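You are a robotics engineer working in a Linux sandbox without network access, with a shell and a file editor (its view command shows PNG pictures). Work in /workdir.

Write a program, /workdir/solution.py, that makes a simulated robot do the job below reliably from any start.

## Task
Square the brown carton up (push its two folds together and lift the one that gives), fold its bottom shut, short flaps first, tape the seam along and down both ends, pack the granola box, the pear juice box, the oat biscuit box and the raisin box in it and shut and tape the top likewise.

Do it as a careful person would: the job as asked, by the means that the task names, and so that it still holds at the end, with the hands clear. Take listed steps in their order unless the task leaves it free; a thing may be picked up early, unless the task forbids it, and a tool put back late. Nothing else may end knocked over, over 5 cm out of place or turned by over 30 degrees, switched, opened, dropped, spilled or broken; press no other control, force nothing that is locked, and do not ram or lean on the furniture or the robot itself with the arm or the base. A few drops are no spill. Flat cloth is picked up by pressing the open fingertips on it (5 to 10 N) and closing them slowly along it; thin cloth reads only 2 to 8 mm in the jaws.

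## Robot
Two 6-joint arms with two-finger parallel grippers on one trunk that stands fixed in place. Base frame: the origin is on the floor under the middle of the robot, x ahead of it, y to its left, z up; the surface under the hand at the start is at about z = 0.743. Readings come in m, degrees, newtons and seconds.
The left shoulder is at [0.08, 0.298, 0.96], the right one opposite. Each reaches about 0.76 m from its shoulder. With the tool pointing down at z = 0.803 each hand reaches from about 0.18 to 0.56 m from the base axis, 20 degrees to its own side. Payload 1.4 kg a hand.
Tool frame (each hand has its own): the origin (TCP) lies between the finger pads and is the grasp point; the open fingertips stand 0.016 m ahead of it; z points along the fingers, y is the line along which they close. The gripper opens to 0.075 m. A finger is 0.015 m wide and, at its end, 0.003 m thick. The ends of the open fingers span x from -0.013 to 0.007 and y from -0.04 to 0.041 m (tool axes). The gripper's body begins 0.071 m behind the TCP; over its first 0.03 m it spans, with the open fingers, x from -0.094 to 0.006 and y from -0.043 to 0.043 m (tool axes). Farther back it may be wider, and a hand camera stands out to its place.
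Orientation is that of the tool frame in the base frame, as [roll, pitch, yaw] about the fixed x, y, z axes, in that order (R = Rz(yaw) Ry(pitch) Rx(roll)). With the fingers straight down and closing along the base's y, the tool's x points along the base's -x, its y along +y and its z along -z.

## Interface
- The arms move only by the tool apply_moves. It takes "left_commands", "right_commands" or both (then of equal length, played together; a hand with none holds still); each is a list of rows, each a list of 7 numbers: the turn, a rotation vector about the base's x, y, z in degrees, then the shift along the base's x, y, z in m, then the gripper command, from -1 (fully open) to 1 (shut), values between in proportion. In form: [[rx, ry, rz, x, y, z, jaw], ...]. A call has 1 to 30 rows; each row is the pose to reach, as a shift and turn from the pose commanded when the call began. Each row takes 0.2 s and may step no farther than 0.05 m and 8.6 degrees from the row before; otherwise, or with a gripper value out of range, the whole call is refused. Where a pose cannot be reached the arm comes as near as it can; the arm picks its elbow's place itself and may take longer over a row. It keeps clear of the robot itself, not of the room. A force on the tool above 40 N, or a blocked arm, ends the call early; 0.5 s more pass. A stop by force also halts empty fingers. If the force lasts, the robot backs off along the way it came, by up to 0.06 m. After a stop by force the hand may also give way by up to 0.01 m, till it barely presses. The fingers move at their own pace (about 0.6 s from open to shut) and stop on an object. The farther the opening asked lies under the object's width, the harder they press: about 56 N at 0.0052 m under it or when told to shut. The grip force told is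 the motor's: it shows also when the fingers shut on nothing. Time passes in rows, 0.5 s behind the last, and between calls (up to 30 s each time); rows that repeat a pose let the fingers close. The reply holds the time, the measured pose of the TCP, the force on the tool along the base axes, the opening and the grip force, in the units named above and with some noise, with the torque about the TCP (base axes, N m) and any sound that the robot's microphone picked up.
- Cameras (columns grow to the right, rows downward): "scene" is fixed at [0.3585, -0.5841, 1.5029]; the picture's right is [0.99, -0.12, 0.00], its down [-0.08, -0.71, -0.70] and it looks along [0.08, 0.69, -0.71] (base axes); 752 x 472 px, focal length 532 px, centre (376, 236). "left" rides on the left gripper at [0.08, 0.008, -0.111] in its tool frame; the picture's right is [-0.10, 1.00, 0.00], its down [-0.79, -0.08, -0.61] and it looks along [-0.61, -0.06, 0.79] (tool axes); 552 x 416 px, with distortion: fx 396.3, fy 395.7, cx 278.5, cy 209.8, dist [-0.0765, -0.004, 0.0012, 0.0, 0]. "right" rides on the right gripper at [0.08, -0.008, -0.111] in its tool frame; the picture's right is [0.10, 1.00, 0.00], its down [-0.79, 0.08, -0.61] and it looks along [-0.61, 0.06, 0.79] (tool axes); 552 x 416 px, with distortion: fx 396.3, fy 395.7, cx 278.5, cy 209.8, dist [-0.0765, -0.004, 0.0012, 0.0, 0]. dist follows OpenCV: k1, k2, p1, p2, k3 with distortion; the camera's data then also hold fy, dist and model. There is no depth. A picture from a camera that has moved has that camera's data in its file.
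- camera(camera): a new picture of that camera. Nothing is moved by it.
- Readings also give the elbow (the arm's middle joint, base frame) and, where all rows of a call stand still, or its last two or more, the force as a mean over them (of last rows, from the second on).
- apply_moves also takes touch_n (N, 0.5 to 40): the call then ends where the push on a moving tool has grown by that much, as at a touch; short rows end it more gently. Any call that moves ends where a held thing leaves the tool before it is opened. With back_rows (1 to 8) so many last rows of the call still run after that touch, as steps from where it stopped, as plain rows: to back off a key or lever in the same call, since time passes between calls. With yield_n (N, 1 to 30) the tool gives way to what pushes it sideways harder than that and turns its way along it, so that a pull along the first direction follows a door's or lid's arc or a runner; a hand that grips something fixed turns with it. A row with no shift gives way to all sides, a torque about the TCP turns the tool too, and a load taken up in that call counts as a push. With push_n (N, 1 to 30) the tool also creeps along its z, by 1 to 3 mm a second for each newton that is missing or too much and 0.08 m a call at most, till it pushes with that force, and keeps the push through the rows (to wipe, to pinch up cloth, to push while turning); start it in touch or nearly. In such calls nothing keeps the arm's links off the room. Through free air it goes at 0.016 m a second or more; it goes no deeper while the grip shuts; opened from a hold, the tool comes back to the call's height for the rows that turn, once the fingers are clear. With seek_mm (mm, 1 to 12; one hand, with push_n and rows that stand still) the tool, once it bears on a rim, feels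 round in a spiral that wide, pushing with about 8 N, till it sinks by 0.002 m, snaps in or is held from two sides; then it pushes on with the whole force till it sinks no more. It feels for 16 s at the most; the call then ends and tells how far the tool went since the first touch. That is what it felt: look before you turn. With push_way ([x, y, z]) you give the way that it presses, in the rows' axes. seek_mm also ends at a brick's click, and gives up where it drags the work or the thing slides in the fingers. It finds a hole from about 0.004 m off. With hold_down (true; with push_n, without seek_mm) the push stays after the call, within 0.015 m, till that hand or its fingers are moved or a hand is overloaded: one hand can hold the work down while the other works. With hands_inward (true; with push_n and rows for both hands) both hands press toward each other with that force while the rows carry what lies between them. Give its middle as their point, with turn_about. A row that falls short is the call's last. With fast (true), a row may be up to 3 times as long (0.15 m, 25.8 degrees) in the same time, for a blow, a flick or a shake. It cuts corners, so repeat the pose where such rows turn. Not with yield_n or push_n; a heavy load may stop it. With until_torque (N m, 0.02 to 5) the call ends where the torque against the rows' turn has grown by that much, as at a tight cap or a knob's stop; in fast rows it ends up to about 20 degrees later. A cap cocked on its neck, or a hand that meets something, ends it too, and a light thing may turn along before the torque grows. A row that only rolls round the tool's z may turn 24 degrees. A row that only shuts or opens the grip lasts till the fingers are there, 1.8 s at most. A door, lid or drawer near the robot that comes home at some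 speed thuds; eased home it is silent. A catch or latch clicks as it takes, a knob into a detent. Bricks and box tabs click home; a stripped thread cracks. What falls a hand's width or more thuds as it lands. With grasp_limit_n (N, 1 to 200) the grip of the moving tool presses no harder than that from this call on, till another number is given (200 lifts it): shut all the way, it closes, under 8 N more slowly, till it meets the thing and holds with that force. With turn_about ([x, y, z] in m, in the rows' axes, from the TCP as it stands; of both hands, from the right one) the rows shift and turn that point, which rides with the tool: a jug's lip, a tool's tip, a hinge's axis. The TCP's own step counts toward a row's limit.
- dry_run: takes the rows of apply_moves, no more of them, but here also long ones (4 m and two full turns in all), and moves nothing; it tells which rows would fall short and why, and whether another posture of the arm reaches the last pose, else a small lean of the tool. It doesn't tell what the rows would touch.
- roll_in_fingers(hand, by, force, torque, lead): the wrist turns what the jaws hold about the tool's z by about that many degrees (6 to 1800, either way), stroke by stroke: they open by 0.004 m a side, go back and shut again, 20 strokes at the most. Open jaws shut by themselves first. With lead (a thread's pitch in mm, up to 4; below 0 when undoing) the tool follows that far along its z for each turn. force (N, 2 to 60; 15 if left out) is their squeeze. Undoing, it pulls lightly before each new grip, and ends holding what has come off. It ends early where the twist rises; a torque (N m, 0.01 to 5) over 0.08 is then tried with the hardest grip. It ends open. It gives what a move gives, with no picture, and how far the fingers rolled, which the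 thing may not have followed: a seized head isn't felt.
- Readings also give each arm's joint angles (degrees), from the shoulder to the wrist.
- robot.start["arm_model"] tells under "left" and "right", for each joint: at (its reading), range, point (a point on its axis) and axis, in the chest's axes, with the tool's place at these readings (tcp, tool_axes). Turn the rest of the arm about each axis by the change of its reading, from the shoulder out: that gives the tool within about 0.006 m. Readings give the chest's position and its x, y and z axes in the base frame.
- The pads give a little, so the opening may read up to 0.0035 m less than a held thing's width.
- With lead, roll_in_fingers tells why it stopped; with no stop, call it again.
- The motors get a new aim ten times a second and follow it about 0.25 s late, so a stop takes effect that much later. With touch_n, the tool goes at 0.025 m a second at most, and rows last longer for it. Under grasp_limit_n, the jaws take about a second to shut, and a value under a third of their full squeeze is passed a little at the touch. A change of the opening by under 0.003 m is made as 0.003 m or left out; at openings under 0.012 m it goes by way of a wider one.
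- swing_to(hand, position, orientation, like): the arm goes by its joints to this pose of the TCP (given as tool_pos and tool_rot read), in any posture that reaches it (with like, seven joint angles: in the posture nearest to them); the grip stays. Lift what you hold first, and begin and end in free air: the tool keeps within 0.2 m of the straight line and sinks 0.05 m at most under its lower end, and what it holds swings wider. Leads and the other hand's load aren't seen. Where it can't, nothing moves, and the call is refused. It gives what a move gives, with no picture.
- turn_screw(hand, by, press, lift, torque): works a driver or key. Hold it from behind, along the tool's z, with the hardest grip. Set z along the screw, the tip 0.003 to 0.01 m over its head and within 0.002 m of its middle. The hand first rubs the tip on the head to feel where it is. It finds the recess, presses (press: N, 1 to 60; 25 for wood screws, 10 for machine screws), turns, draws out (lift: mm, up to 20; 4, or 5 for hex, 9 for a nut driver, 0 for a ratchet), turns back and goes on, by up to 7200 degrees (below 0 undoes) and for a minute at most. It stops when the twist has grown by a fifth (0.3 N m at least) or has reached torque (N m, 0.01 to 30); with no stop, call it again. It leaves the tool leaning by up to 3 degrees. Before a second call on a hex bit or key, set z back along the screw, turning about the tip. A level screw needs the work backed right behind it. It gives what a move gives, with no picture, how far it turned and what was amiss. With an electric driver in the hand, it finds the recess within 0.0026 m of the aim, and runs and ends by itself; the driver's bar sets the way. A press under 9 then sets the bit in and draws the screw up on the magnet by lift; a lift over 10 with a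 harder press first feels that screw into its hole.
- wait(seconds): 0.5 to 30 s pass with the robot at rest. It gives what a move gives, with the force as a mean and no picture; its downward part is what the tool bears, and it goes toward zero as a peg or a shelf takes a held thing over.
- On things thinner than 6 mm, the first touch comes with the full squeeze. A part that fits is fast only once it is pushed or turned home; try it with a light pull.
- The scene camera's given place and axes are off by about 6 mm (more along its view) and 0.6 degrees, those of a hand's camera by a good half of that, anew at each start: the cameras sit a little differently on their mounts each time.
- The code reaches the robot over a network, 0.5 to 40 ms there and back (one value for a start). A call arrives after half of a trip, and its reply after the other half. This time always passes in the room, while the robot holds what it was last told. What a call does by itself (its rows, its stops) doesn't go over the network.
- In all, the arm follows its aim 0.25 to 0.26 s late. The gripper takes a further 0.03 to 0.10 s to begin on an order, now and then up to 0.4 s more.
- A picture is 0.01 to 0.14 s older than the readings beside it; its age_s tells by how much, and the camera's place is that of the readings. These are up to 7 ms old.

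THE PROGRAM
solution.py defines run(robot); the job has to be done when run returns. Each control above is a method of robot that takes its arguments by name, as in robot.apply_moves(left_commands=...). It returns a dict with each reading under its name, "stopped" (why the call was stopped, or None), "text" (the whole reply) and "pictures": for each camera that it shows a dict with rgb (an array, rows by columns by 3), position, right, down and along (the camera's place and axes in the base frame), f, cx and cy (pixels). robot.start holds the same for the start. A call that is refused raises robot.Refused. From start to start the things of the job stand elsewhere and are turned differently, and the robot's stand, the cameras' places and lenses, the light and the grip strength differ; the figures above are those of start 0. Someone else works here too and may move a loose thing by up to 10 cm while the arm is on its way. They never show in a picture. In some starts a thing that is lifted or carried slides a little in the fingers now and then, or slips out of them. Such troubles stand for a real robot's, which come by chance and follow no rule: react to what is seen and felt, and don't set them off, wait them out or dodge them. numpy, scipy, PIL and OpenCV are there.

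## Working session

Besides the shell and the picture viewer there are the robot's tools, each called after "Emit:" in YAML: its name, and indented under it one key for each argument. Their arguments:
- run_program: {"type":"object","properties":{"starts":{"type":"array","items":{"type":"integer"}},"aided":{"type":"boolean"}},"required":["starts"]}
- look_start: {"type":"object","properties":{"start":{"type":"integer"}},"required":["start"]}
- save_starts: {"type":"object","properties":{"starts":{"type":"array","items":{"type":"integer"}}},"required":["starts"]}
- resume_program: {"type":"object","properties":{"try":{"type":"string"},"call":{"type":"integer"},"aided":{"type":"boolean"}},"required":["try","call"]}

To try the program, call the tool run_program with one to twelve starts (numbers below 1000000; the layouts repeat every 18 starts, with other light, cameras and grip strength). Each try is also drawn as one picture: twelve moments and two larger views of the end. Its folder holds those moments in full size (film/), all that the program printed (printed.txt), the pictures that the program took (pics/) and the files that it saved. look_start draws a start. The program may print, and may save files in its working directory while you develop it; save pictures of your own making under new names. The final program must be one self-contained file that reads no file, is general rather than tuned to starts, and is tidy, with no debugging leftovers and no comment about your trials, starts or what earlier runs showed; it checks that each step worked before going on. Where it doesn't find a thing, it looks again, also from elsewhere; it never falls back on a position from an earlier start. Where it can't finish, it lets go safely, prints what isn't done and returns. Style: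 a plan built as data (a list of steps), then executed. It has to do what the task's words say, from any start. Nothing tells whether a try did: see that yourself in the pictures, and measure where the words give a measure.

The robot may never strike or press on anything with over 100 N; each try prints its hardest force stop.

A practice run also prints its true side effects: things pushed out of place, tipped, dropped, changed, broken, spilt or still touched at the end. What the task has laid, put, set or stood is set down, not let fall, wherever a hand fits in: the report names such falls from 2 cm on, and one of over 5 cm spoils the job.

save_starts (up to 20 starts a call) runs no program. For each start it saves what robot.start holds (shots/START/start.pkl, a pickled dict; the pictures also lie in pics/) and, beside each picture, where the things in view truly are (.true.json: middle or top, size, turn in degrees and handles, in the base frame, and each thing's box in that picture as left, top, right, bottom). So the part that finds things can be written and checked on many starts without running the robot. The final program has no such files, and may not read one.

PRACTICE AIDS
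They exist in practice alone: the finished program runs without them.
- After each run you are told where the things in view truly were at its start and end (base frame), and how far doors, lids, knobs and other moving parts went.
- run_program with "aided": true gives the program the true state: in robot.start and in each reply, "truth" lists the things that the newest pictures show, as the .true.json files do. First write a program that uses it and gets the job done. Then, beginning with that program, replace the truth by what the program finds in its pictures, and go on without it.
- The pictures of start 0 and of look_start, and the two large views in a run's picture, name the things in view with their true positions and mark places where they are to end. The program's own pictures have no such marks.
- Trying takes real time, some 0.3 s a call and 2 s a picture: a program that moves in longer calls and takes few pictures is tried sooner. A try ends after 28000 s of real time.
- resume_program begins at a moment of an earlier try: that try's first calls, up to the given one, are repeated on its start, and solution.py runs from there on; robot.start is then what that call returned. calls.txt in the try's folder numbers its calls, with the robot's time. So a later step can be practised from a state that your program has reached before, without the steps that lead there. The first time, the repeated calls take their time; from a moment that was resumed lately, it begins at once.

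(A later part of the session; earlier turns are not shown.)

```bash
cd /workdir && cat src/g_shift.py src/h_square.py
```

```text
# ---------------------------------------------------------------- moving the carton between two fingertips

ENOUGH = 0.02       # room to spare beyond which one posture is as good as another


def side_of(carton, bearing):
    """Where a fingertip meets the side of the carton that faces a bearing, and which way it pushes."""
    height = 0.0 if carton.flat else carton.centre[2] - carton.place[2] + 0.02 * abs(cos(carton.tip))
    return (carton.place + Rz(carton.yaw) @ (direction(bearing) * carton.half_extent()) + height * UP,
            -direction(carton.yaw + bearing))


def slips(aims):
    """Which fingertips would meet the card with their narrow side, which does not grip."""
    return np.abs(aims.R[..., 0] @ unit(aims.force)) > 0.2


def two_tip_hold(bench, path, bearing):
    """The best way for both hands to hold the carton along a path, the left one on the side facing a bearing."""
    robot, stages, least = bench.robot, [{} for _ in path], 1.0
    swivel, dip, roll, share = combinations(range(-90, 91, 15), (25, 40, 55, 70, 85), (0, 180), (0, 0.5, 1))
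    for hand, facing in (('left', bearing), ('right', bearing + 180)):
        tests = []
        for carton, stage in zip(path, stages):
            spot, inward = side_of(carton, facing)
            R = slant(path[0].yaw + facing + 180 + swivel + share * (carton.yaw - path[0].yaw), dip)
            other = robot.arms['left'].joints(stage['left'])[0] if stage else None
            tests.append((Aim(spot, R @ Rz(heading(inward @ R) + 90 + roll), inward), bench.surroundings() + carton.blocks(), other))
        ends = [(aims.shifted(0.03 * (UP - aims.force)), *rest) for aims, *rest in (tests[0], tests[-1])]
        spare = robot.comfort(hand, tests + ends, 0.0)
        # A tip that leans into its push rises as the wrist gives, and would slip over a flat carton.
        awkward = np.abs(cos(swivel) * sin(2 * dip)) / 100 if path[0].flat else np.abs(dip - 45) / 30000
        best = np.argmax(np.minimum(spare, ENOUGH) - awkward - np.abs(swivel) / 30000)
        least = min(least, spare[best])
        for stage, (aims, *_) in zip(stages, tests):
            stage[hand] = aims[best]
    return least, stages


def miss_between(carton, goal):
    return norm((carton.place - goal.place) * LEVEL) + 0.003 * abs(carton.yaw - goal.yaw)


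def plan_shift(bench, goal):
    """The path that brings the carton nearest to the goal in one hold, and the hands' aims along it."""
    start, things = bench.carton, bench.surroundings()[1:]
    spots = [replace(goal, place=goal.place + vec(x, y, 0)) for x, y in ((0, 0), (-0.06, 0), (-0.1, 0.06))]
    paths = [[start.toward(spot, shift * min(1, k * haste), turn * k ** haste) for k in np.linspace(0, 1, 5)]
             for spot in spots for shift, turn, haste in zip(*combinations((1, 0.5), (1, 0.65, 0.35, 0), (1, 2)))]
    options = []
    for path in sorted(paths, key=lambda path: miss_between(path[-1], goal)):
        gaps = [distance_to(things, carton.outline() + 0.01 * UP).min() for carton in path]
        if (min(gaps) < min(0.008, gaps[0] - 0.003) or bench.table.distance(path[-1].place - 0.1 * UP) > -0.07
                or miss_between(path[-1], goal) > 0.9 * miss_between(start, goal)):
            continue
        for bearing in (90, 0, 180) if start.flat or start.tip != -90 else (90,):
            options.append((*two_tip_hold(bench, path, bearing), path))
            if options[-1][0] > 0.012:
                return options[-1][1:]
    if not options or max(option[0] for option in options) < 0:
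        raise Failed('there is no way to slide the carton')
    return max(options, key=lambda option: option[0])[1:]


def each(stage, change):
    return {hand: change(aim) for hand, aim in stage.items()}


def land_on_table(bench, stage):
    """Bring shut fingertips down on the table; gives how far above their aims they come to rest."""
    robot = bench.robot
    robot.travel(bench.obstacles(), 0.0, **each(stage, lambda aim: aim.shifted(0.06 * UP)))
    robot.move(rest=0, **each(stage, lambda aim: aim.shifted(0.022 * UP)))
    robot.move(step=0.005, rest=2, **each(stage, lambda aim: aim.shifted(-0.006 * UP)))
    return {hand: (robot.place(hand) - aim.p) * UP for hand, aim in stage.items()}


def shift_carton(bench, goal):
    """Slide and turn the carton on the table, as far toward the goal as one hold allows."""
    robot, carton = bench.robot, bench.carton
    stages, path = plan_shift(bench, replace(carton, place=goal.place, yaw=goal.yaw))
    beside = each(stages[0], lambda aim: aim.shifted(-0.028 * aim.force))
    if carton.flat:
        rise = land_on_table(bench, beside)
        stages = [{hand: aim.shifted(rise[hand], aim.force) for hand, aim in stage.items()} for stage in stages]
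    else:
        robot.travel(bench.obstacles(), 0.0, **beside)
    squeeze, press = (7, 3 * UP) if carton.flat else (6 if carton.based else 3.5, ZERO)
    held = [each(stage, lambda aim: replace(aim, force=squeeze * aim.force - press)) for stage in stages]
    robot.follow([each(stages[0], lambda aim: replace(aim, force=-press)), held[0]], step=0.005)
    off, inward = {hand: robot.place(hand) - held[0][hand].p for hand in SIDE}, stages[0]['left'].force
    shoved = sum(off.values()) / 2 @ inward * inward
    ends = {hand: held[-1][hand].p + Rz(path[-1].yaw - carton.yaw) @ (off[hand] - shoved) for hand in SIDE}
    bench.carton = path[-1]
    robot.follow(held[1:], step=0.014)
    for _ in range(3):
        lag = {hand: (ends[hand] - robot.place(hand)) * LEVEL for hand in SIDE}
        print('      lag', *[(v * 1000).round() for v in lag.values()])
        if not 0.004 < max(map(norm, lag.values())) < 0.07:
            break
        robot.move(step=0.008, **{hand: robot.aim(hand).shifted(lag[hand], robot.aim(hand).force) for hand in SIDE})
    robot.move(step=0.012, **each(stages[-1], lambda aim: aim.shifted(-0.03 * aim.force)))
    robot.move(rest=0, **each(stages[-1], lambda aim: aim.shifted(0.03 * (UP - aim.force))))
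    bench.look()


# ---------------------------------------------------------------- squaring the carton and turning it

PADDLE = vec(0.006, 0, 0.012)      # the narrow side of the shut fingertips
OUT_OF_SQUARE = 6


def at_folds(flat, wall, force=0.0, gap=0.0):
    """Aims at both folds of a carton that lay flat, once its right wall has risen by an angle."""
    R = Rz(flat.yaw)
    left = flat.place + R @ vec(0, 0.207 + gap, 0)
    right = flat.place + R @ vec(0, -0.037 - gap - 0.17 * cos(wall), 0.17 * sin(wall))
    push = unit(left - right) * force
    paddle = Rx(max(-25, 8 - 0.35 * wall)) @ Ry(-0.15 * wall) @ slant(0.2 * max(0, wall - 60) - 75, 90)
    return {'left': Aim(left, R @ slant(-65, 42, -70), -push * LEVEL - 3 * UP * (gap == 0)),
            'right': Aim(right - 0.006 * UP * min(1, wall / 8), R @ paddle, push - 2 * UP * (gap + wall == 0), PADDLE)}


def spring_open(robot, stages):
    """Push the folds together and lift the right one until the carton gives."""
    robot.follow(stages(*((0, force) for force in (0, 1, 2, 3, 5, 8))), step=0.005)
    for lift, force in ((8, 30), (12, 33), (16, 36)):
        robot.follow(stages(*((lift, force - less) for less in (20, 10, 5, 2, 0))), step=0.01, rest=3)
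        robot.follow(stages((lift + 4, force - 4), (lift + 8, force - 10), (lift + 14, 15), (36, 10)), step=0.012)
        if norm(robot.place('left') - robot.place('right')) < 0.408:
            return
        print('      no give at', force)
        robot.follow(stages((20, 10), (0, 8)), step=0.012)
    raise Failed('the carton does not give')


def raise_walls(bench, flat):
    """Bring the lying carton's short walls upright, with the left fingertip as a stop at its lower fold."""
    robot, leftward = bench.robot, flat.R[:, 1]
    begin = 0 if bench.carton.flat else max(0, 80 + bench.carton.skew)
    rise = land_on_table(bench, at_folds(flat, begin, gap=0.028))

    def stages(*schedule):
        return [{hand: aim.shifted(rise[hand] * (hand == 'left' or wall == 0), aim.force)
                 for hand, aim in at_folds(flat, wall, force).items()} for wall, force in schedule]

    if begin < 25:
        spring_open(robot, stages)
    else:
        robot.follow(stages((begin, 3)), step=0.005)
    bench.carton = replace(flat.moved(0.085 * leftward), skew=10.0)
    robot.follow(stages(*((wall, 10 - 0.06 * wall) for wall in np.linspace(max(begin, 42), 100, 7))), step=0.012)
    robot.move(left=[robot.aim('left').shifted(away * leftward + up * UP) for away, up in ((0.02, 0.01), (0.05, 0.07), (0.15, 0.18))])


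def set_creases(bench, flat):
    """Push the right wall well past upright and hold it there, so that it springs back to square."""
    robot, leftward = bench.robot, flat.R[:, 1]

    def paddle(wall, slide=0.025, force=ZERO):
        return replace(at_folds(flat.moved(slide * leftward), wall)['right'], force=force)

    robot.move(right=[paddle(105 + 35 * k ** 1.2, 0.04 * k - 0.015, -7 * UP) for k in np.linspace(0, 1, 5)], step=0.012, rest=25)
    bench.carton = replace(flat.moved(0.15 * leftward), skew=0.0)
    robot.move(right=[paddle(wall) for wall in np.linspace(135, 70, 5)], step=0.02)
    robot.move(right=robot.aim('right').shifted(0.03 * UP - 0.05 * leftward))


def room_to_square(bench, flat):
    leftward = Rz(flat.yaw)[:, 1]
    stages = [at_folds(flat, 0, gap=0.028), *(at_folds(flat, wall) for wall in (0, 50, 100, 140))]
    spare = min(bench.robot.comfort(hand, [(stage[hand].shifted(0.01 * UP), bench.surroundings()) for stage in stages], 0.0)[0]
                for hand in SIDE)
    tube = replace(flat.moved(0.15 * leftward), skew=0.0)
    return min(spare, bench.free_round(flat.moved(0.09 * leftward), on_table=False), bench.free_round(tube),
               max(room_to_stand(bench, tube), 0.006))


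def flattened(carton):
    """Where a lying carton would be if it fell flat."""
    return replace(carton.moved(-WIDTH / 2 * (1 + sin(carton.skew)) * carton.R[:, 1]), skew=FOLDED_FLAT)


def square_up(bench):
    if bench.carton.flat:
        bring_carton(bench, (0.45, -0.2, 0), room_to_square)
    if bench.carton.skew < -OUT_OF_SQUARE:
        flat = flattened(bench.carton)
        raise_walls(bench, flat)
        set_creases(bench, flat)
        bench.look((0.02, 6, 6, 2), [replace(bench.carton, skew=skew) for skew in (0.0, -15.0)] + [flat])
    if bench.carton.skew < -OUT_OF_SQUARE:
        raise Failed('the carton springs back')


def pinch_flap(bench, hand, before, pinch):
    robot = bench.robot
    robot.travel(bench.obstacles(), 0.05, **{OTHER[hand]: bench.resting(OTHER[hand]), hand: before})
    robot.settle(hand)
    robot.move(step=0.015, **{hand: pinch})
    robot.grip(**{hand: 0.0})
    if not 0.001 < robot.opening(hand) < 0.01:
        robot.grip(**{hand: 0.05})
        raise Failed('the flap is not between the fingers')


def on_far_flap(carton, pitch, out=0.0):
    """The right hand's aim for pinching the far long flap; its fingers are pitched as if the carton were."""
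    return Aim(carton.at(WIDTH / 2, 0.06, HEIGHT / 2 + FLAP - 0.022 + out),
               Rz(carton.yaw) @ Ry(pitch) @ Rx(-30) @ Rz(-90), point=ZERO)


def raising(bench, lying):
    """The carton once it stands, and the right hand's aims: before the pinch, along the arc, down, and after it."""
    standing = replace(lying.moved(-0.03 * direction(lying.yaw)), tip=0.0)
    start, end = on_far_flap(lying, 103), on_far_flap(standing, 169)
    aims = [on_far_flap(lying, 110, 0.05).shifted(0.008 * UP)]
    for k in np.linspace(0, 1, 9):
        p = (start.p + (end.p - 0.027 * standing.R[:, 0] - start.p) * k * k) * LEVEL
        height = (end.p[2] - bench.z) * sin(70 * k) + (start.p[2] - bench.z) * cos(70 * k)
        aims.append(replace(start.toward(end, k), p=p + (bench.z + height) * UP))
    return standing, aims + [end.shifted(-0.007 * standing.R[:, 0]),
                             on_far_flap(standing, 160).shifted(standing.R @ vec(-0.027, -0.05, 0.06))]


def room_to_stand(bench, lying):
    standing, aims = raising(bench, lying)
    return min(bench.free_round(standing),
               bench.robot.comfort('right', [(aim, bench.surroundings()) for aim in aims[::2]], 0.05)[0])


def stand_up(bench):
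    """Lift the lying carton by its upper flap until it stands with that end up."""
    robot = bench.robot
    bring_carton(bench, (0.45, -0.07, 0), room_to_stand)
    standing, (before, pinch, *arc, down, after) = raising(bench, bench.carton)
    pinch_flap(bench, 'right', before, pinch)
    robot.relax('right')
    robot.move(right=arc, turn=5, step=0.02, rest=0)
    bench.carton = standing
    robot.move(right=down, step=0.008, rest=2)
    robot.grip(right=0.05)
    robot.move(right=after)
    bench.look()
```

```bash
cd /workdir && cat src/j_handle.py src/l_boxes.py src/m_station.py
```

```text
# ---------------------------------------------------------------- picking things up and putting them down

@dataclass
class Grasp:
    """The tool's pose in the frame of the thing that it holds."""
    p: np.ndarray
    R: np.ndarray

    def __getitem__(self, index):
        return Grasp(self.p[index], self.R[index])

    def on(self, place, yaw):
        return Aim(place + turned(Rz(yaw), self.p), Rz(yaw) @ self.R, point=ZERO)

    def in_tool(self, point):
        return (point - self.p) @ self.R


def jaws_for(name):
    """How wide the jaws read on a thing, how far they open for it and how hard they may press."""
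    if name == GUN:
        return HANDLE_SIZE[1], 0.06, 200
    return SIZE[name][1] - 0.003, FULL_OPENING, 12


def load_of(name, grasp):
    """A held thing's weight, its centre of mass and the balls that cover it, in the tool frame."""
    if name == GUN:
        balls = [(ROLL, 0.06, 0.015), (ROLLER + vec(-0.016, 0.01, 0), 0.034, 0.04),
                 (HANDLE - 0.04 * EX, 0.025, 0.02), (HANDLE + 0.01 * EX, 0.025, 0.02)]
        weight, middle = 3.5, vec(0.02, 0, ROLL[2])
    else:
        length, width, height = SIZE[name]
        balls = [(vec(x * (length - height), y * (width - height), height) / 2, height / 2 + 0.002, 0.025)
                 for x in (-1, 0, 1) for y in (-1, 1)]
        weight, middle = 0.8, height / 2 * UP
    return weight, grasp.in_tool(middle), [(*grasp.in_tool(centre), radius, leeway) for centre, radius, leeway in balls]


def lifted(aim):
    return aim.shifted(0.055 * UP - 0.01 * aim.R[..., 2])


def ease_of(bench, hand, thing, grasp):
    """The room to spare for taking a thing with a grasp, or for putting it down."""
    aim, obstacles = grasp.on(thing.place, thing.yaw), bench.obstacles(thing.name)
    return bench.robot.comfort(hand, [(aim, obstacles), (lifted(aim), obstacles)], jaws_for(thing.name)[1])


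def confirm(bench, hand, name):
    """A closer look at a thing that a hand is about to touch."""
    thing, seen = bench.things[name], bench.find(name, hand)
    if norm(seen.place - thing.place) > 0.02 or abs(seen.yaw - thing.yaw) > 10:
        raise Failed(f'the {name} has been moved')
    return seen


def sits_in_jaws(bench, hand, name):
    return abs(bench.robot.opening(hand) - jaws_for(name)[0]) < 0.005


def let_go(bench, name, opening=None):
    hand, _ = bench.held.pop(name)
    bench.robot.arms[hand].carry()
    bench.robot.grip(**{hand: opening or jaws_for(name)[1]})


def pick_up(bench, hand, name, grasp):
    """Look at a thing closely, take it with a grasp and lift it off the table."""
    robot, thing = bench.robot, bench.things[name]
    _, opening, squeeze = jaws_for(name)
    hover = hover_over(bench, hand, grasp.on(thing.place, thing.yaw))
    robot.travel(bench.obstacles(), opening, **{OTHER[hand]: bench.resting(OTHER[hand]), hand: hover})
    thing = confirm(bench, hand, name)
    aim = grasp.on(thing.place, thing.yaw)
    robot.travel(bench.obstacles(name), **{hand: lifted(aim)})
    robot.settle(hand)
    robot.move(step=0.012, **{hand: aim})
    robot.grip(squeeze, **{hand: 0.0})
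    if not sits_in_jaws(bench, hand, name):
        robot.grip(**{hand: opening})
        raise Failed(f'the {name} does not sit in the jaws')
    robot.arms[hand].carry(*load_of(name, grasp))
    bench.held[name] = hand, grasp
    robot.move(step=0.02, **{hand: lifted(aim)})


def hover_over(bench, hand, aim):
    """A pose near a grasp from which the hand's camera sees what is to be grasped."""
    rise, back, lean = combinations((0.07, 0.1, 0.13), (0, 0.03, 0.06, 0.09), range(-30, 31, 10))
    aims = Aim(aim.p + rise[:, None] * UP + back[:, None] * unit(aim.R[:, 0] * LEVEL), aim.R @ Ry(lean), point=ZERO)
    sight = unit(aim.p - aims.p - aims.R @ CAMERA)
    off_centre = norm(sight - aims.R @ vec(-0.5, 0, 0.866))
    spare = bench.robot.comfort(hand, [(aims, bench.obstacles())], FULL_OPENING)
    return aims[np.argmax(np.minimum(spare, ENOUGH) - 0.03 * off_centre - 0.1 * np.abs(rise - 0.1))]


def put_down(bench, hand, grasp, goal):
    """Set the held thing down as `goal` and let it go."""
    robot, aim = bench.robot, grasp.on(goal.place, goal.yaw)
    robot.travel(bench.obstacles(goal.name), pace=0.7, **{hand: lifted(aim)})
    robot.settle(hand)
    robot.move(step=0.008, rest=2, **{hand: aim.shifted(-0.002 * UP)})
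    bench.things[goal.name] = goal
    let_go(bench, goal.name)
    robot.move(**{hand: lifted(aim)})


# ---------------------------------------------------------------- moving the boxes on the table

BOX_LEAN, BOX_OFFSET = combinations((0, 10, 20, 25, 30, 35, 40, 45), (-0.015, 0, 0.015))


def box_grasps(name):
    """Grasps across a box's width, the fingers leaning toward its x."""
    return Grasp(vec(BOX_OFFSET, 0, max(SIZE[name][2] - 0.008, 0.021)), Ry(180 - BOX_LEAN))


def both_ways(box):
    return [box, replace(box, yaw=box.yaw + 180)]


def ease_of_grasps(bench, box):
    return ease_of(bench, 'left', box, box_grasps(box.name))


def free_spots(bench, box, x, y, yaw):
    """How far a box would stay from all other things and from the table's edge at each of many poses."""
    along, across = combinations(np.linspace(-0.5, 0.5, 5), (-0.5, 0, 0.5))
    points = vec(x, y, bench.z + 0.01)[:, None] + turned(Rz(yaw)[..., None, :, :], vec(along, across, 0) * SIZE[box.name])
    others = bench.surroundings(box.name)[1:] + [bench.carton.footprint()]
    return np.minimum(distance_to(others, points), 3 * bench.from_edge(points)).min(axis=-1)


def drag_box(bench, box):
    """Draw a box to where the left hand can grasp it, with the fingertips of either hand on its top."""
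    robot, homeward = bench.robot, heading(ARM_BASE['left'] - box.place)
    dip, roll, swivel = combinations((30, 40, 50, 60), (-70, -35, 0, 35, 70), (-20, 0, 20))
    options = []
    for length, aside in zip(*combinations((0.04, 0.08, 0.12, 0.16, 0.2, 0.25), range(-80, 81, 20))):
        shift = length * direction(homeward + aside)
        x, y, _ = (box.place + np.linspace(0, 1, 8)[:, None] * shift).T
        gaps = free_spots(bench, box, x, y, box.yaw)
        if gaps.min() < min(0.01, gaps[0] - 0.002):
            continue
        goal = replace(box, place=box.place + shift)
        merit = min(max(ease_of_grasps(bench, way).max() for way in both_ways(goal)), ENOUGH) - length / 100
        for hand in SIDE:
            outward = unit((box.place - ARM_BASE[hand]) * LEVEL)
            top = box.at(SIZE[box.name] * (UP - 0.2 * outward @ Rz(box.yaw)))
            aims = Aim(top, slant(heading(outward) + swivel, dip, roll))
            spare = robot.comfort(hand, [(aims.shifted(by), bench.obstacles(box.name)) for by in (0.04 * UP, ZERO, shift / 2, shift)], 0.0)
            best = np.argmax(np.minimum(spare, ENOUGH) + (dip - np.abs(roll) / 5 - np.abs(swivel)) / 10000)
            if spare[best] > 0.004:
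                options.append((merit + min(spare[best], ENOUGH) + dip[best] / 10000, hand, aims[best], shift))
    if not options:
        raise Failed(f'the {box.name} is out of reach')
    _, hand, aim, shift = max(options, key=lambda option: option[0])
    robot.travel(bench.obstacles(), 0.0, **{OTHER[hand]: bench.resting(OTHER[hand]), hand: aim.shifted(0.04 * UP)})
    aim = aim.shifted(confirm(bench, hand, box.name).place - box.place)
    robot.settle(hand)
    robot.move(step=0.008, **{hand: [aim.shifted(0.004 * UP), aim.shifted(-0.002 * UP, -3 * UP)]})
    robot.move(step=0.012, **{hand: aim.shifted(shift - 0.002 * UP, unit(shift) - 3 * UP)})
    robot.move(**{hand: aim.shifted(shift + 0.04 * UP)})
    bench.things[box.name] = replace(box, place=box.place + shift)
    bench.find(box.name, hand)


def move_box(bench, name, suits):
    """Lay a box down clear of the carton and within easy reach of the left hand, where suits(box) holds."""
    for _ in range(3):
        box = bench.things[name]
        ease = [ease_of_grasps(bench, way) for way in both_ways(box)]
        if np.max(ease) > 0.004:
            break
        drag_box(bench, box)
        if suits(bench.things[name]):
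            return
    else:
        raise Failed(f'the {name} cannot be grasped')
    x, y, aside = combinations(np.arange(0.2, 0.72, 0.025), np.arange(-0.15, 0.7, 0.025), range(-60, 91, 30))
    reach = vec(x, y, 0) - ARM_BASE['left'] * LEVEL
    gaps = free_spots(bench, box, x, y, heading(reach) + aside)
    merit = (3 * np.minimum(gaps, 0.05) + np.minimum(y, 0.27) - np.maximum(np.abs(norm(reach) - 0.42), 0.08)
             - np.abs(aside) / 2000 - 0.1 * norm(vec(x, y, bench.z) - box.place))
    for i in [i for i in np.argsort(-merit) if gaps[i] > 0.02][:300]:
        goal = Thing(name, vec(x[i], y[i], bench.z), heading(reach[i]) + aside[i])
        spare = np.minimum(ease, ease_of_grasps(bench, goal) - 0.005)
        if spare.max() > 0.004 and suits(goal):
            way, best = np.unravel_index(np.argmax(np.minimum(spare, ENOUGH) - np.abs(BOX_OFFSET) / 5 - BOX_LEAN / 30000), spare.shape)
            bench.things[name] = both_ways(box)[way]
            pick_up(bench, 'left', name, box_grasps(name)[best])
            put_down(bench, 'left', box_grasps(name)[best], goal)
            return
    raise Failed(f'there is no place for the {name}')


# ---------------------------------------------------------------- making room for a piece of work

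def choose_station(bench, usual, room_for):
    """Where a piece of work is best done, and a test for whether a box hinders it there.

    usual is the (x, y, yaw) that suits the arms; room_for(bench, carton) gives the room that the work has to spare.
    """
    carton, bare = bench.carton, bench.imagined()

    def hinders(station, spare, box):
        with_box = bench.imagined(box)
        gaps = [distance_to(box.blocks(), carton.toward(station, k, k).outline() + 0.02 * UP).min() for k in np.linspace(0, 1, 5)]
        return min(gaps) < min(0.02, gaps[0] - 0.002) or room_for(with_box, station) < min(spare - 0.001, 0.012)

    options = [(0.08 + math.hypot(x, y) + 0.003 * abs(turn),
                replace(carton, place=vec(usual[0] + x, usual[1] + y, bench.z), yaw=usual[2] + turn))
               for x, y, turn in zip(*combinations(np.arange(-3, 5) * 0.03, np.arange(-5, 7) * 0.04, range(-30, 31, 10)))]
    least, best = math.inf, None
    for cost, station in [(0.0, carton)] + sorted(options, key=lambda option: option[0]):
        if cost > least or bare.free_round(station) < (0.005 if station is carton else 0.02):
            continue
        spare = room_for(bare, station)
        cost += 10 * max(0.0, 0.016 - spare)
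        if spare > 0 and cost < least:
            test = functools.partial(hinders, station, spare)
            cost += 0.07 * sum(map(test, bench.loose_boxes()))
            if cost < least:
                least, best = cost, (station, test)
    if best is None:
        raise Failed('there is no place on the table for this work')
    return best


def bring_carton(bench, usual, room_for):
    """Bring the carton to where a piece of work can be done, and clear away the boxes that hinder it."""
    station, hinders = choose_station(bench, usual, room_for)
    for box in filter(hinders, bench.loose_boxes()):
        move_box(bench, box.name, lambda moved: not hinders(moved))
    for _ in range(5):
        if miss_between(bench.carton, station) < 0.03 and room_for(bench, bench.carton) > 0:
            return
        shift_carton(bench, station)
    raise Failed('the carton does not get to where there is room')
```

```bash
cd /workdir && cat dev/harness.py && cat ed.py && cat lg.sh
```

```text
# ---- experiment harness
import os as _os, pickle as _pk, io as _io, contextlib as _cl, traceback as _tb, time as _time, zlib as _zl
np.set_printoptions(precision=3, suppress=True, linewidth=170)
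def freeze(x):
    if isinstance(x,dict): return {k:freeze(v) for k,v in x.items() if k not in ('api','pictures') and not callable(v)}
    if isinstance(x,(list,tuple)): return type(x)(freeze(v) for v in x)
    if type(x).__name__ in ('Bench','Robot','Arm','Aim','Eyes','Thing','Carton','Block','View','Fit','Grasp'): return {'__c':type(x).__name__,**freeze({k:v for k,v in vars(x).items() if k not in ('tones','free')})}
    return x
def thaw(x):
    if isinstance(x,(list,tuple)): return type(x)(thaw(v) for v in x)
    if not isinstance(x,dict): return x
    d={k:thaw(v) for k,v in x.items() if k!='__c'}
    if '__c' not in x: return d
    o=object.__new__(globals()[x['__c']]); vars(o).update(d); return o
class Spy:
    """logs calls, keeps truth"""
    def __init__(s,api):
        s.api=api; s.Refused=api.Refused; s.start=api.start; s.T={}; s.fresh={}; s.now={}; s.log=[]; s.bot=None; s.verbose=False; s.pics=[]; s.looks=[]; s.fake=type(api).__name__=='Fake'
        if 'left_tool_pos' not in s.start: s.start=api.wait(seconds=0.5)
        s.note(s.start); s.t=s.start['time_s']
    def note(s,r):
        s.fresh={x['name']:x for x in r.get('truth') or []}; s.T.update(s.fresh)
    def camera(s,**k):
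        r=s.api.camera(**k); s.note(r); s.now.update(s.fresh); s.pics.append([k['camera'],s.t,dict(s.fresh)]); return r
    def __getattr__(s,n):
        def f(**k):
            r=getattr(s.api,n)(**k); s.t=r.get('time_s',s.t); s.now={}
            ex=[l for l in r['text'].split('\n') if not l.startswith(('left_','right_','chest','time_s','left joints','right joints','stops so far'))]
            if ex and 'heard: rip' not in ex[0]: print('   !! %.1f'%s.t,n,ex)
            if n=='apply_moves' and s.verbose and not s.fake:
                for h in SIDE:
                    if h+'_commands' in k:
                        a=s.bot.arms[h]; R=Rotation.from_euler('xyz',r[h+'_tool_rot'],degrees=True).as_matrix(); p=vec(*r[h+'_tool_pos']); q=inverse(h,p,R)[0]; p=p+R@a.twist@a.aim.point
                        print('  t=%.1f'%s.t,h[0],p,'err',((p-a.aim.p)*1000).round(),'F',np.round(r[h+'_wrist_force']),'op',r[h+'_opening'])
            return r
        return f
def mark(B,name):
    a=B.robot.api; a.log.append((name,a.t,_pk.dumps((freeze(B),a.T)))); print('== mark',name,a.t,'cpu %.0f'%(_time.process_time()-_T0))
def truth_of(T,c):
    """true centre (xy), yaw, skew near the believed carton c"""
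    g=lambda n:T.get('brown carton'+n); P=lambda n:vec(*g(n)['centre']); o={}
    for a,b in (('',' back wall'),(' left wall',' right wall')):
        if g(a) and g(b): o['p']=(P(a)+P(b))/2
    for n in (' left wall',' right wall'):
        if g(n) and 'now' in g(n): o['wall']=g(n)['now']
    if g(' back wall') and 'wall' not in o: o['wall']=180-g(' back wall')['now']
    for n in (' front top flap',' back top flap',' front bottom flap',' back bottom flap'):
        if g(n) and 'axis' in g(n): o['yaw']=c.yaw+wrap(heading(vec(*g(n)['axis']))-90-c.yaw,180)
    if 'p' not in o and 'yaw' in o:
        for n in (' left wall',' right wall'):
            if g(n): d=direction(o['yaw']+90); o['p']=P(n)-d*np.sign((P(n)-c.centre)@d)*0.12
    return o
def flaps_of(T): return ' '.join('%s=%g'%(''.join(w[0] for w in n.split()[2:4]),round(t['now'])) for n,t in sorted(T.items()) if 'now' in t and abs(t['now'])>1.5 and 'flap' in n)
def report(B,fit=None):
    a=B.robot.api; c=B.carton; o=truth_of(a.now,c)
    print('   %s#%d t=%.0f'%('see' if fit else 'peek',len(a.pics),a.t),*((c.place[:2],'yaw %.0f skew %.0f'%(c.yaw,c.skew),' '.join('%s%.0f'%(k[0],v) for k,v in c.flaps.items()),'sup %.2f/%d'%(fit.support,fit.evidence)) if fit else ()),
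          '| err',((c.centre-o['p'])*1000).round() if 'p' in o else '?','%.0f'%(c.yaw-o['yaw']) if 'yaw' in o else '?','wall',o.get('wall'),flaps_of(a.now))
def peek(B,*cams):
    if B.robot.api.fake: return
    for c in cams or ('scene',): B.view(c)
    report(B)
_view=Bench.view
def _v(B,camera):
    v=_view(B,camera); a=B.robot.api; a.pics[-1].append(dict(op=B.robot.opening(camera) if camera in SIDE else 0,balls=v.balls,white=B.eyes.white[camera].copy(),error=B.eyes.error[camera].copy(),carton=freeze(B.carton),things=freeze(B.things))); return v
Bench.view=_v
_glance=Bench.glance
def _g(B,*a,**k):
    api=B.robot.api
    if api.fake: return [],Fit(0,np.zeros((3,6)),1,100)
    api.looks.append((len(api.pics),freeze((B.carton,a,k)))); fit=None
    try: views,fit=_glance(B,*a,**k)
    finally: report(B,fit)
    return views,fit
Bench.glance=_g
def errs_of(B):
    T=B.robot.api.T; o=[]
    for n,t in B.things.items():
        x=T.get({GUN:'red tape gun'}.get(n,n))
        if x: o.append('%s %.0f,%.0f,%.0f'%(n[:4],*(t.place-vec(*x['centre']))[:2]*1000,wrap(t.yaw-x['yaw'],180 if 'box' in n else 360)))
    return ' | '.join(o)+''.join(' | z %.0f'%((B.z-x['foot_top_z'][0])*1000) for n,x in T.items() if 'pear' in n)
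def run(api):
    global _T0; _T0=_time.process_time()
    spy=Spy(api); B=Bench(spy); f=_io.StringIO(); done=None
    if 'STATE' in globals():
        done,blob=STATE; S,T=_pk.loads(_zl.decompress(blob)); spy.T={**T,**spy.T}; old=thaw(S)
        for h in SIDE: vars(B.robot.arms[h]).update(vars(old.robot.arms[h]))
        del old.robot; vars(old).pop('stations',0); vars(B).update(vars(old))
    spy.bot=B.robot
    if spy.fake: api.prepare(B)
    with _cl.redirect_stdout(f):
        try: main(B,done)
        except Exception: print(''.join([l[:170]+'\n' for l in _tb.format_exc().splitlines() if l.strip(' ~^')][-7:]))
        mark(B,'end')
    if spy.fake: print(f.getvalue()[-int(_os.environ.get('V',1500)):] if 'V' in _os.environ or 'Error' in f.getvalue() or 'Failed' in f.getvalue() else 'kinematics ok, cpu %.0f'%(_time.process_time()-_T0)); return
    open('out.txt','w').write(f.getvalue()); _pk.dump(spy.log,open('log.pkl','wb')); _pk.dump((spy.pics,spy.looks),open('pics.pkl','wb'))
NAMES='survey square stand shorts longs tape flip pack1 pack2 pack3 pack4 shorts2 longs2 tape2 home clear'.split()
def main(B,done):
    for n,step in list(zip(NAMES,PLAN))[NAMES.index(done)+1 if done in NAMES else 0:]:
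        if not carry_out(B,*step): print('GAVE UP (Failed) at',n); break
        mark(B,n)
        if n=='survey': print(errs_of(B),{h:to_rotvec(a.twist).round(1) for h,a in B.robot.arms.items()}); report(B)
        if n==globals().get('UNTIL'): break

def roller_report(r,m,miss):
    B=r.bench; a=B.robot.api
    if a.fake: return
    if m[2]%90==0: B.view('left'); B.view('scene')
    R=B.carton.R; o=truth_of(a.now,B.carton); mm=lambda v:(v@R*1000).round().astype(int); g=a.now.get('red tape gun'); p,Rr=B.robot.reading('right')
    print('   roll',m,'miss',mm(miss),'felt',mm(r.felt),'trim',mm(r.trim),'moved',mm(o['p']-B.carton.centre) if 'p' in o else '','%.0f'%(o.get('yaw',np.nan)-B.carton.yaw),
          'gun',mm(vec(*g['centre'])-p-Rr@B.robot.arms['right'].twist@TAPING.in_tool(vec(0,0,.029))) if g else '',' '.join(x for x in flaps_of(a.now).split() if x[-3:]!='=90'),B.robot.heard.replace('heard:','')); B.robot.heard=''
def felt(r,h):
    a=r.arms[h]; q=inverse(h,*r.reading(h))[0]; lag=inverse(h,a.command.p,a.command.R)[0]-q
    J=np.array([lean_for(h,q,e,a.aim.point) for e in np.eye(3)]).T
    return np.linalg.lstsq(J/friction(q)[:,None],lag/friction(q),rcond=None)[0]
def tips(B,*x):
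    c=B.carton; o=truth_of(B.robot.api.now,c); p0=o.get('p',c.centre); r=B.robot
    if not r.api.fake: print('      ',np.round(x,1),' | '.join('%s at %s miss %s F %s'%(h[0],(((r.place(h)-p0)@c.R-UP*HEIGHT/2)*1000).round(),((r.place(h)-r.aim(h).p)@c.R*1000).round(),(felt(r,h)@c.R).round(1)) for h in SIDE))

def packed_report(B):
    T=B.robot.api.now
    print('     packed:',*['%s %s yaw %.0f tilt %s |'%(n[:4],((vec(*T[n]['centre'])-B.carton.centre)@B.carton.R*1000).round(),wrap(T[n]['yaw']-B.carton.yaw-90,180),T[n].get('tilt')) for n in B.packed if n in T])

def traced(name,say,after=False):
    f=globals()[name]
    def g(*a,**k):
        if not after: print('  >',name,say(*a))
        r=f(*a,**k)
        if after: print('  >',name,say(r,*a))
        return r
    globals()[name]=g
_at=lambda t:'(%.2f %.2f %.0f)'%(*t.place[:2],t.yaw)
_gr=lambda g:'off %.3f dip %.0f'%(g.p[0],np.degrees(np.arcsin(-g.R[2,2])))
traced('choose_station',lambda r,B,u,f:'%s -> %s spare %.3f'%(_at(B.carton),_at(r[0]),f(B.imagined(),r[0])),True)
traced('plan_shift',lambda r,B,g:'%s -> %s'%(_at(B.carton),_at(r[1][-1])),True)
traced('drag_box',lambda r,B,b:'%s %s -> %s'%(b.name,_at(b),_at(B.things[b.name])),True)
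traced('pick_up',lambda B,h,n,g:'%s %s %s'%(n,_at(B.things[n]),_gr(g)))
traced('put_down',lambda B,h,g,t:_at(t))
import glob
def sub(f,a,b):
    f=glob.glob('/workdir/src/%s_*'%f)[0] if len(f)==1 else f
    s=open(f).read(); assert s.count(a)==1,(f,s.count(a),a); open(f,'w').write(s.replace(a,b))
def redef(f,head,new):
    """replace the def/class that starts with `head` (incl. its indentation) by new"""
    f=glob.glob('/workdir/src/%s_*'%f)[0] if len(f)==1 else f
    L=open(f).read().split('\n'); I=[i for i,l in enumerate(L) if l.startswith(head)]; assert len(I)==1,(f,head,I); i=I[0]; d=len(head)-len(head.lstrip()); j=i+1
    while j<len(L) and (not L[j].strip() or len(L[j])-len(L[j].lstrip())>d): j+=1
    while not L[j-1].strip(): j-=1
    open(f,'w').write('\n'.join(L[:i]+new.strip('\n').split('\n')+L[j:]))
#!/bin/bash
# lg.sh run_start : compact log
cut -c1-210 runs/${1/_/_start}/out.txt | sed 's/  */ /g; s/ felt \[/ f[/; s/ trim \[/ t[/; s/ moved \[/ m[/; s/ miss \[/ [/g; s/^ roll (/ (/; s/\[ /[/g; s/\. / /g; s/\.\]/]/g; s/the force on the tool passed.*/FORCE/'
```

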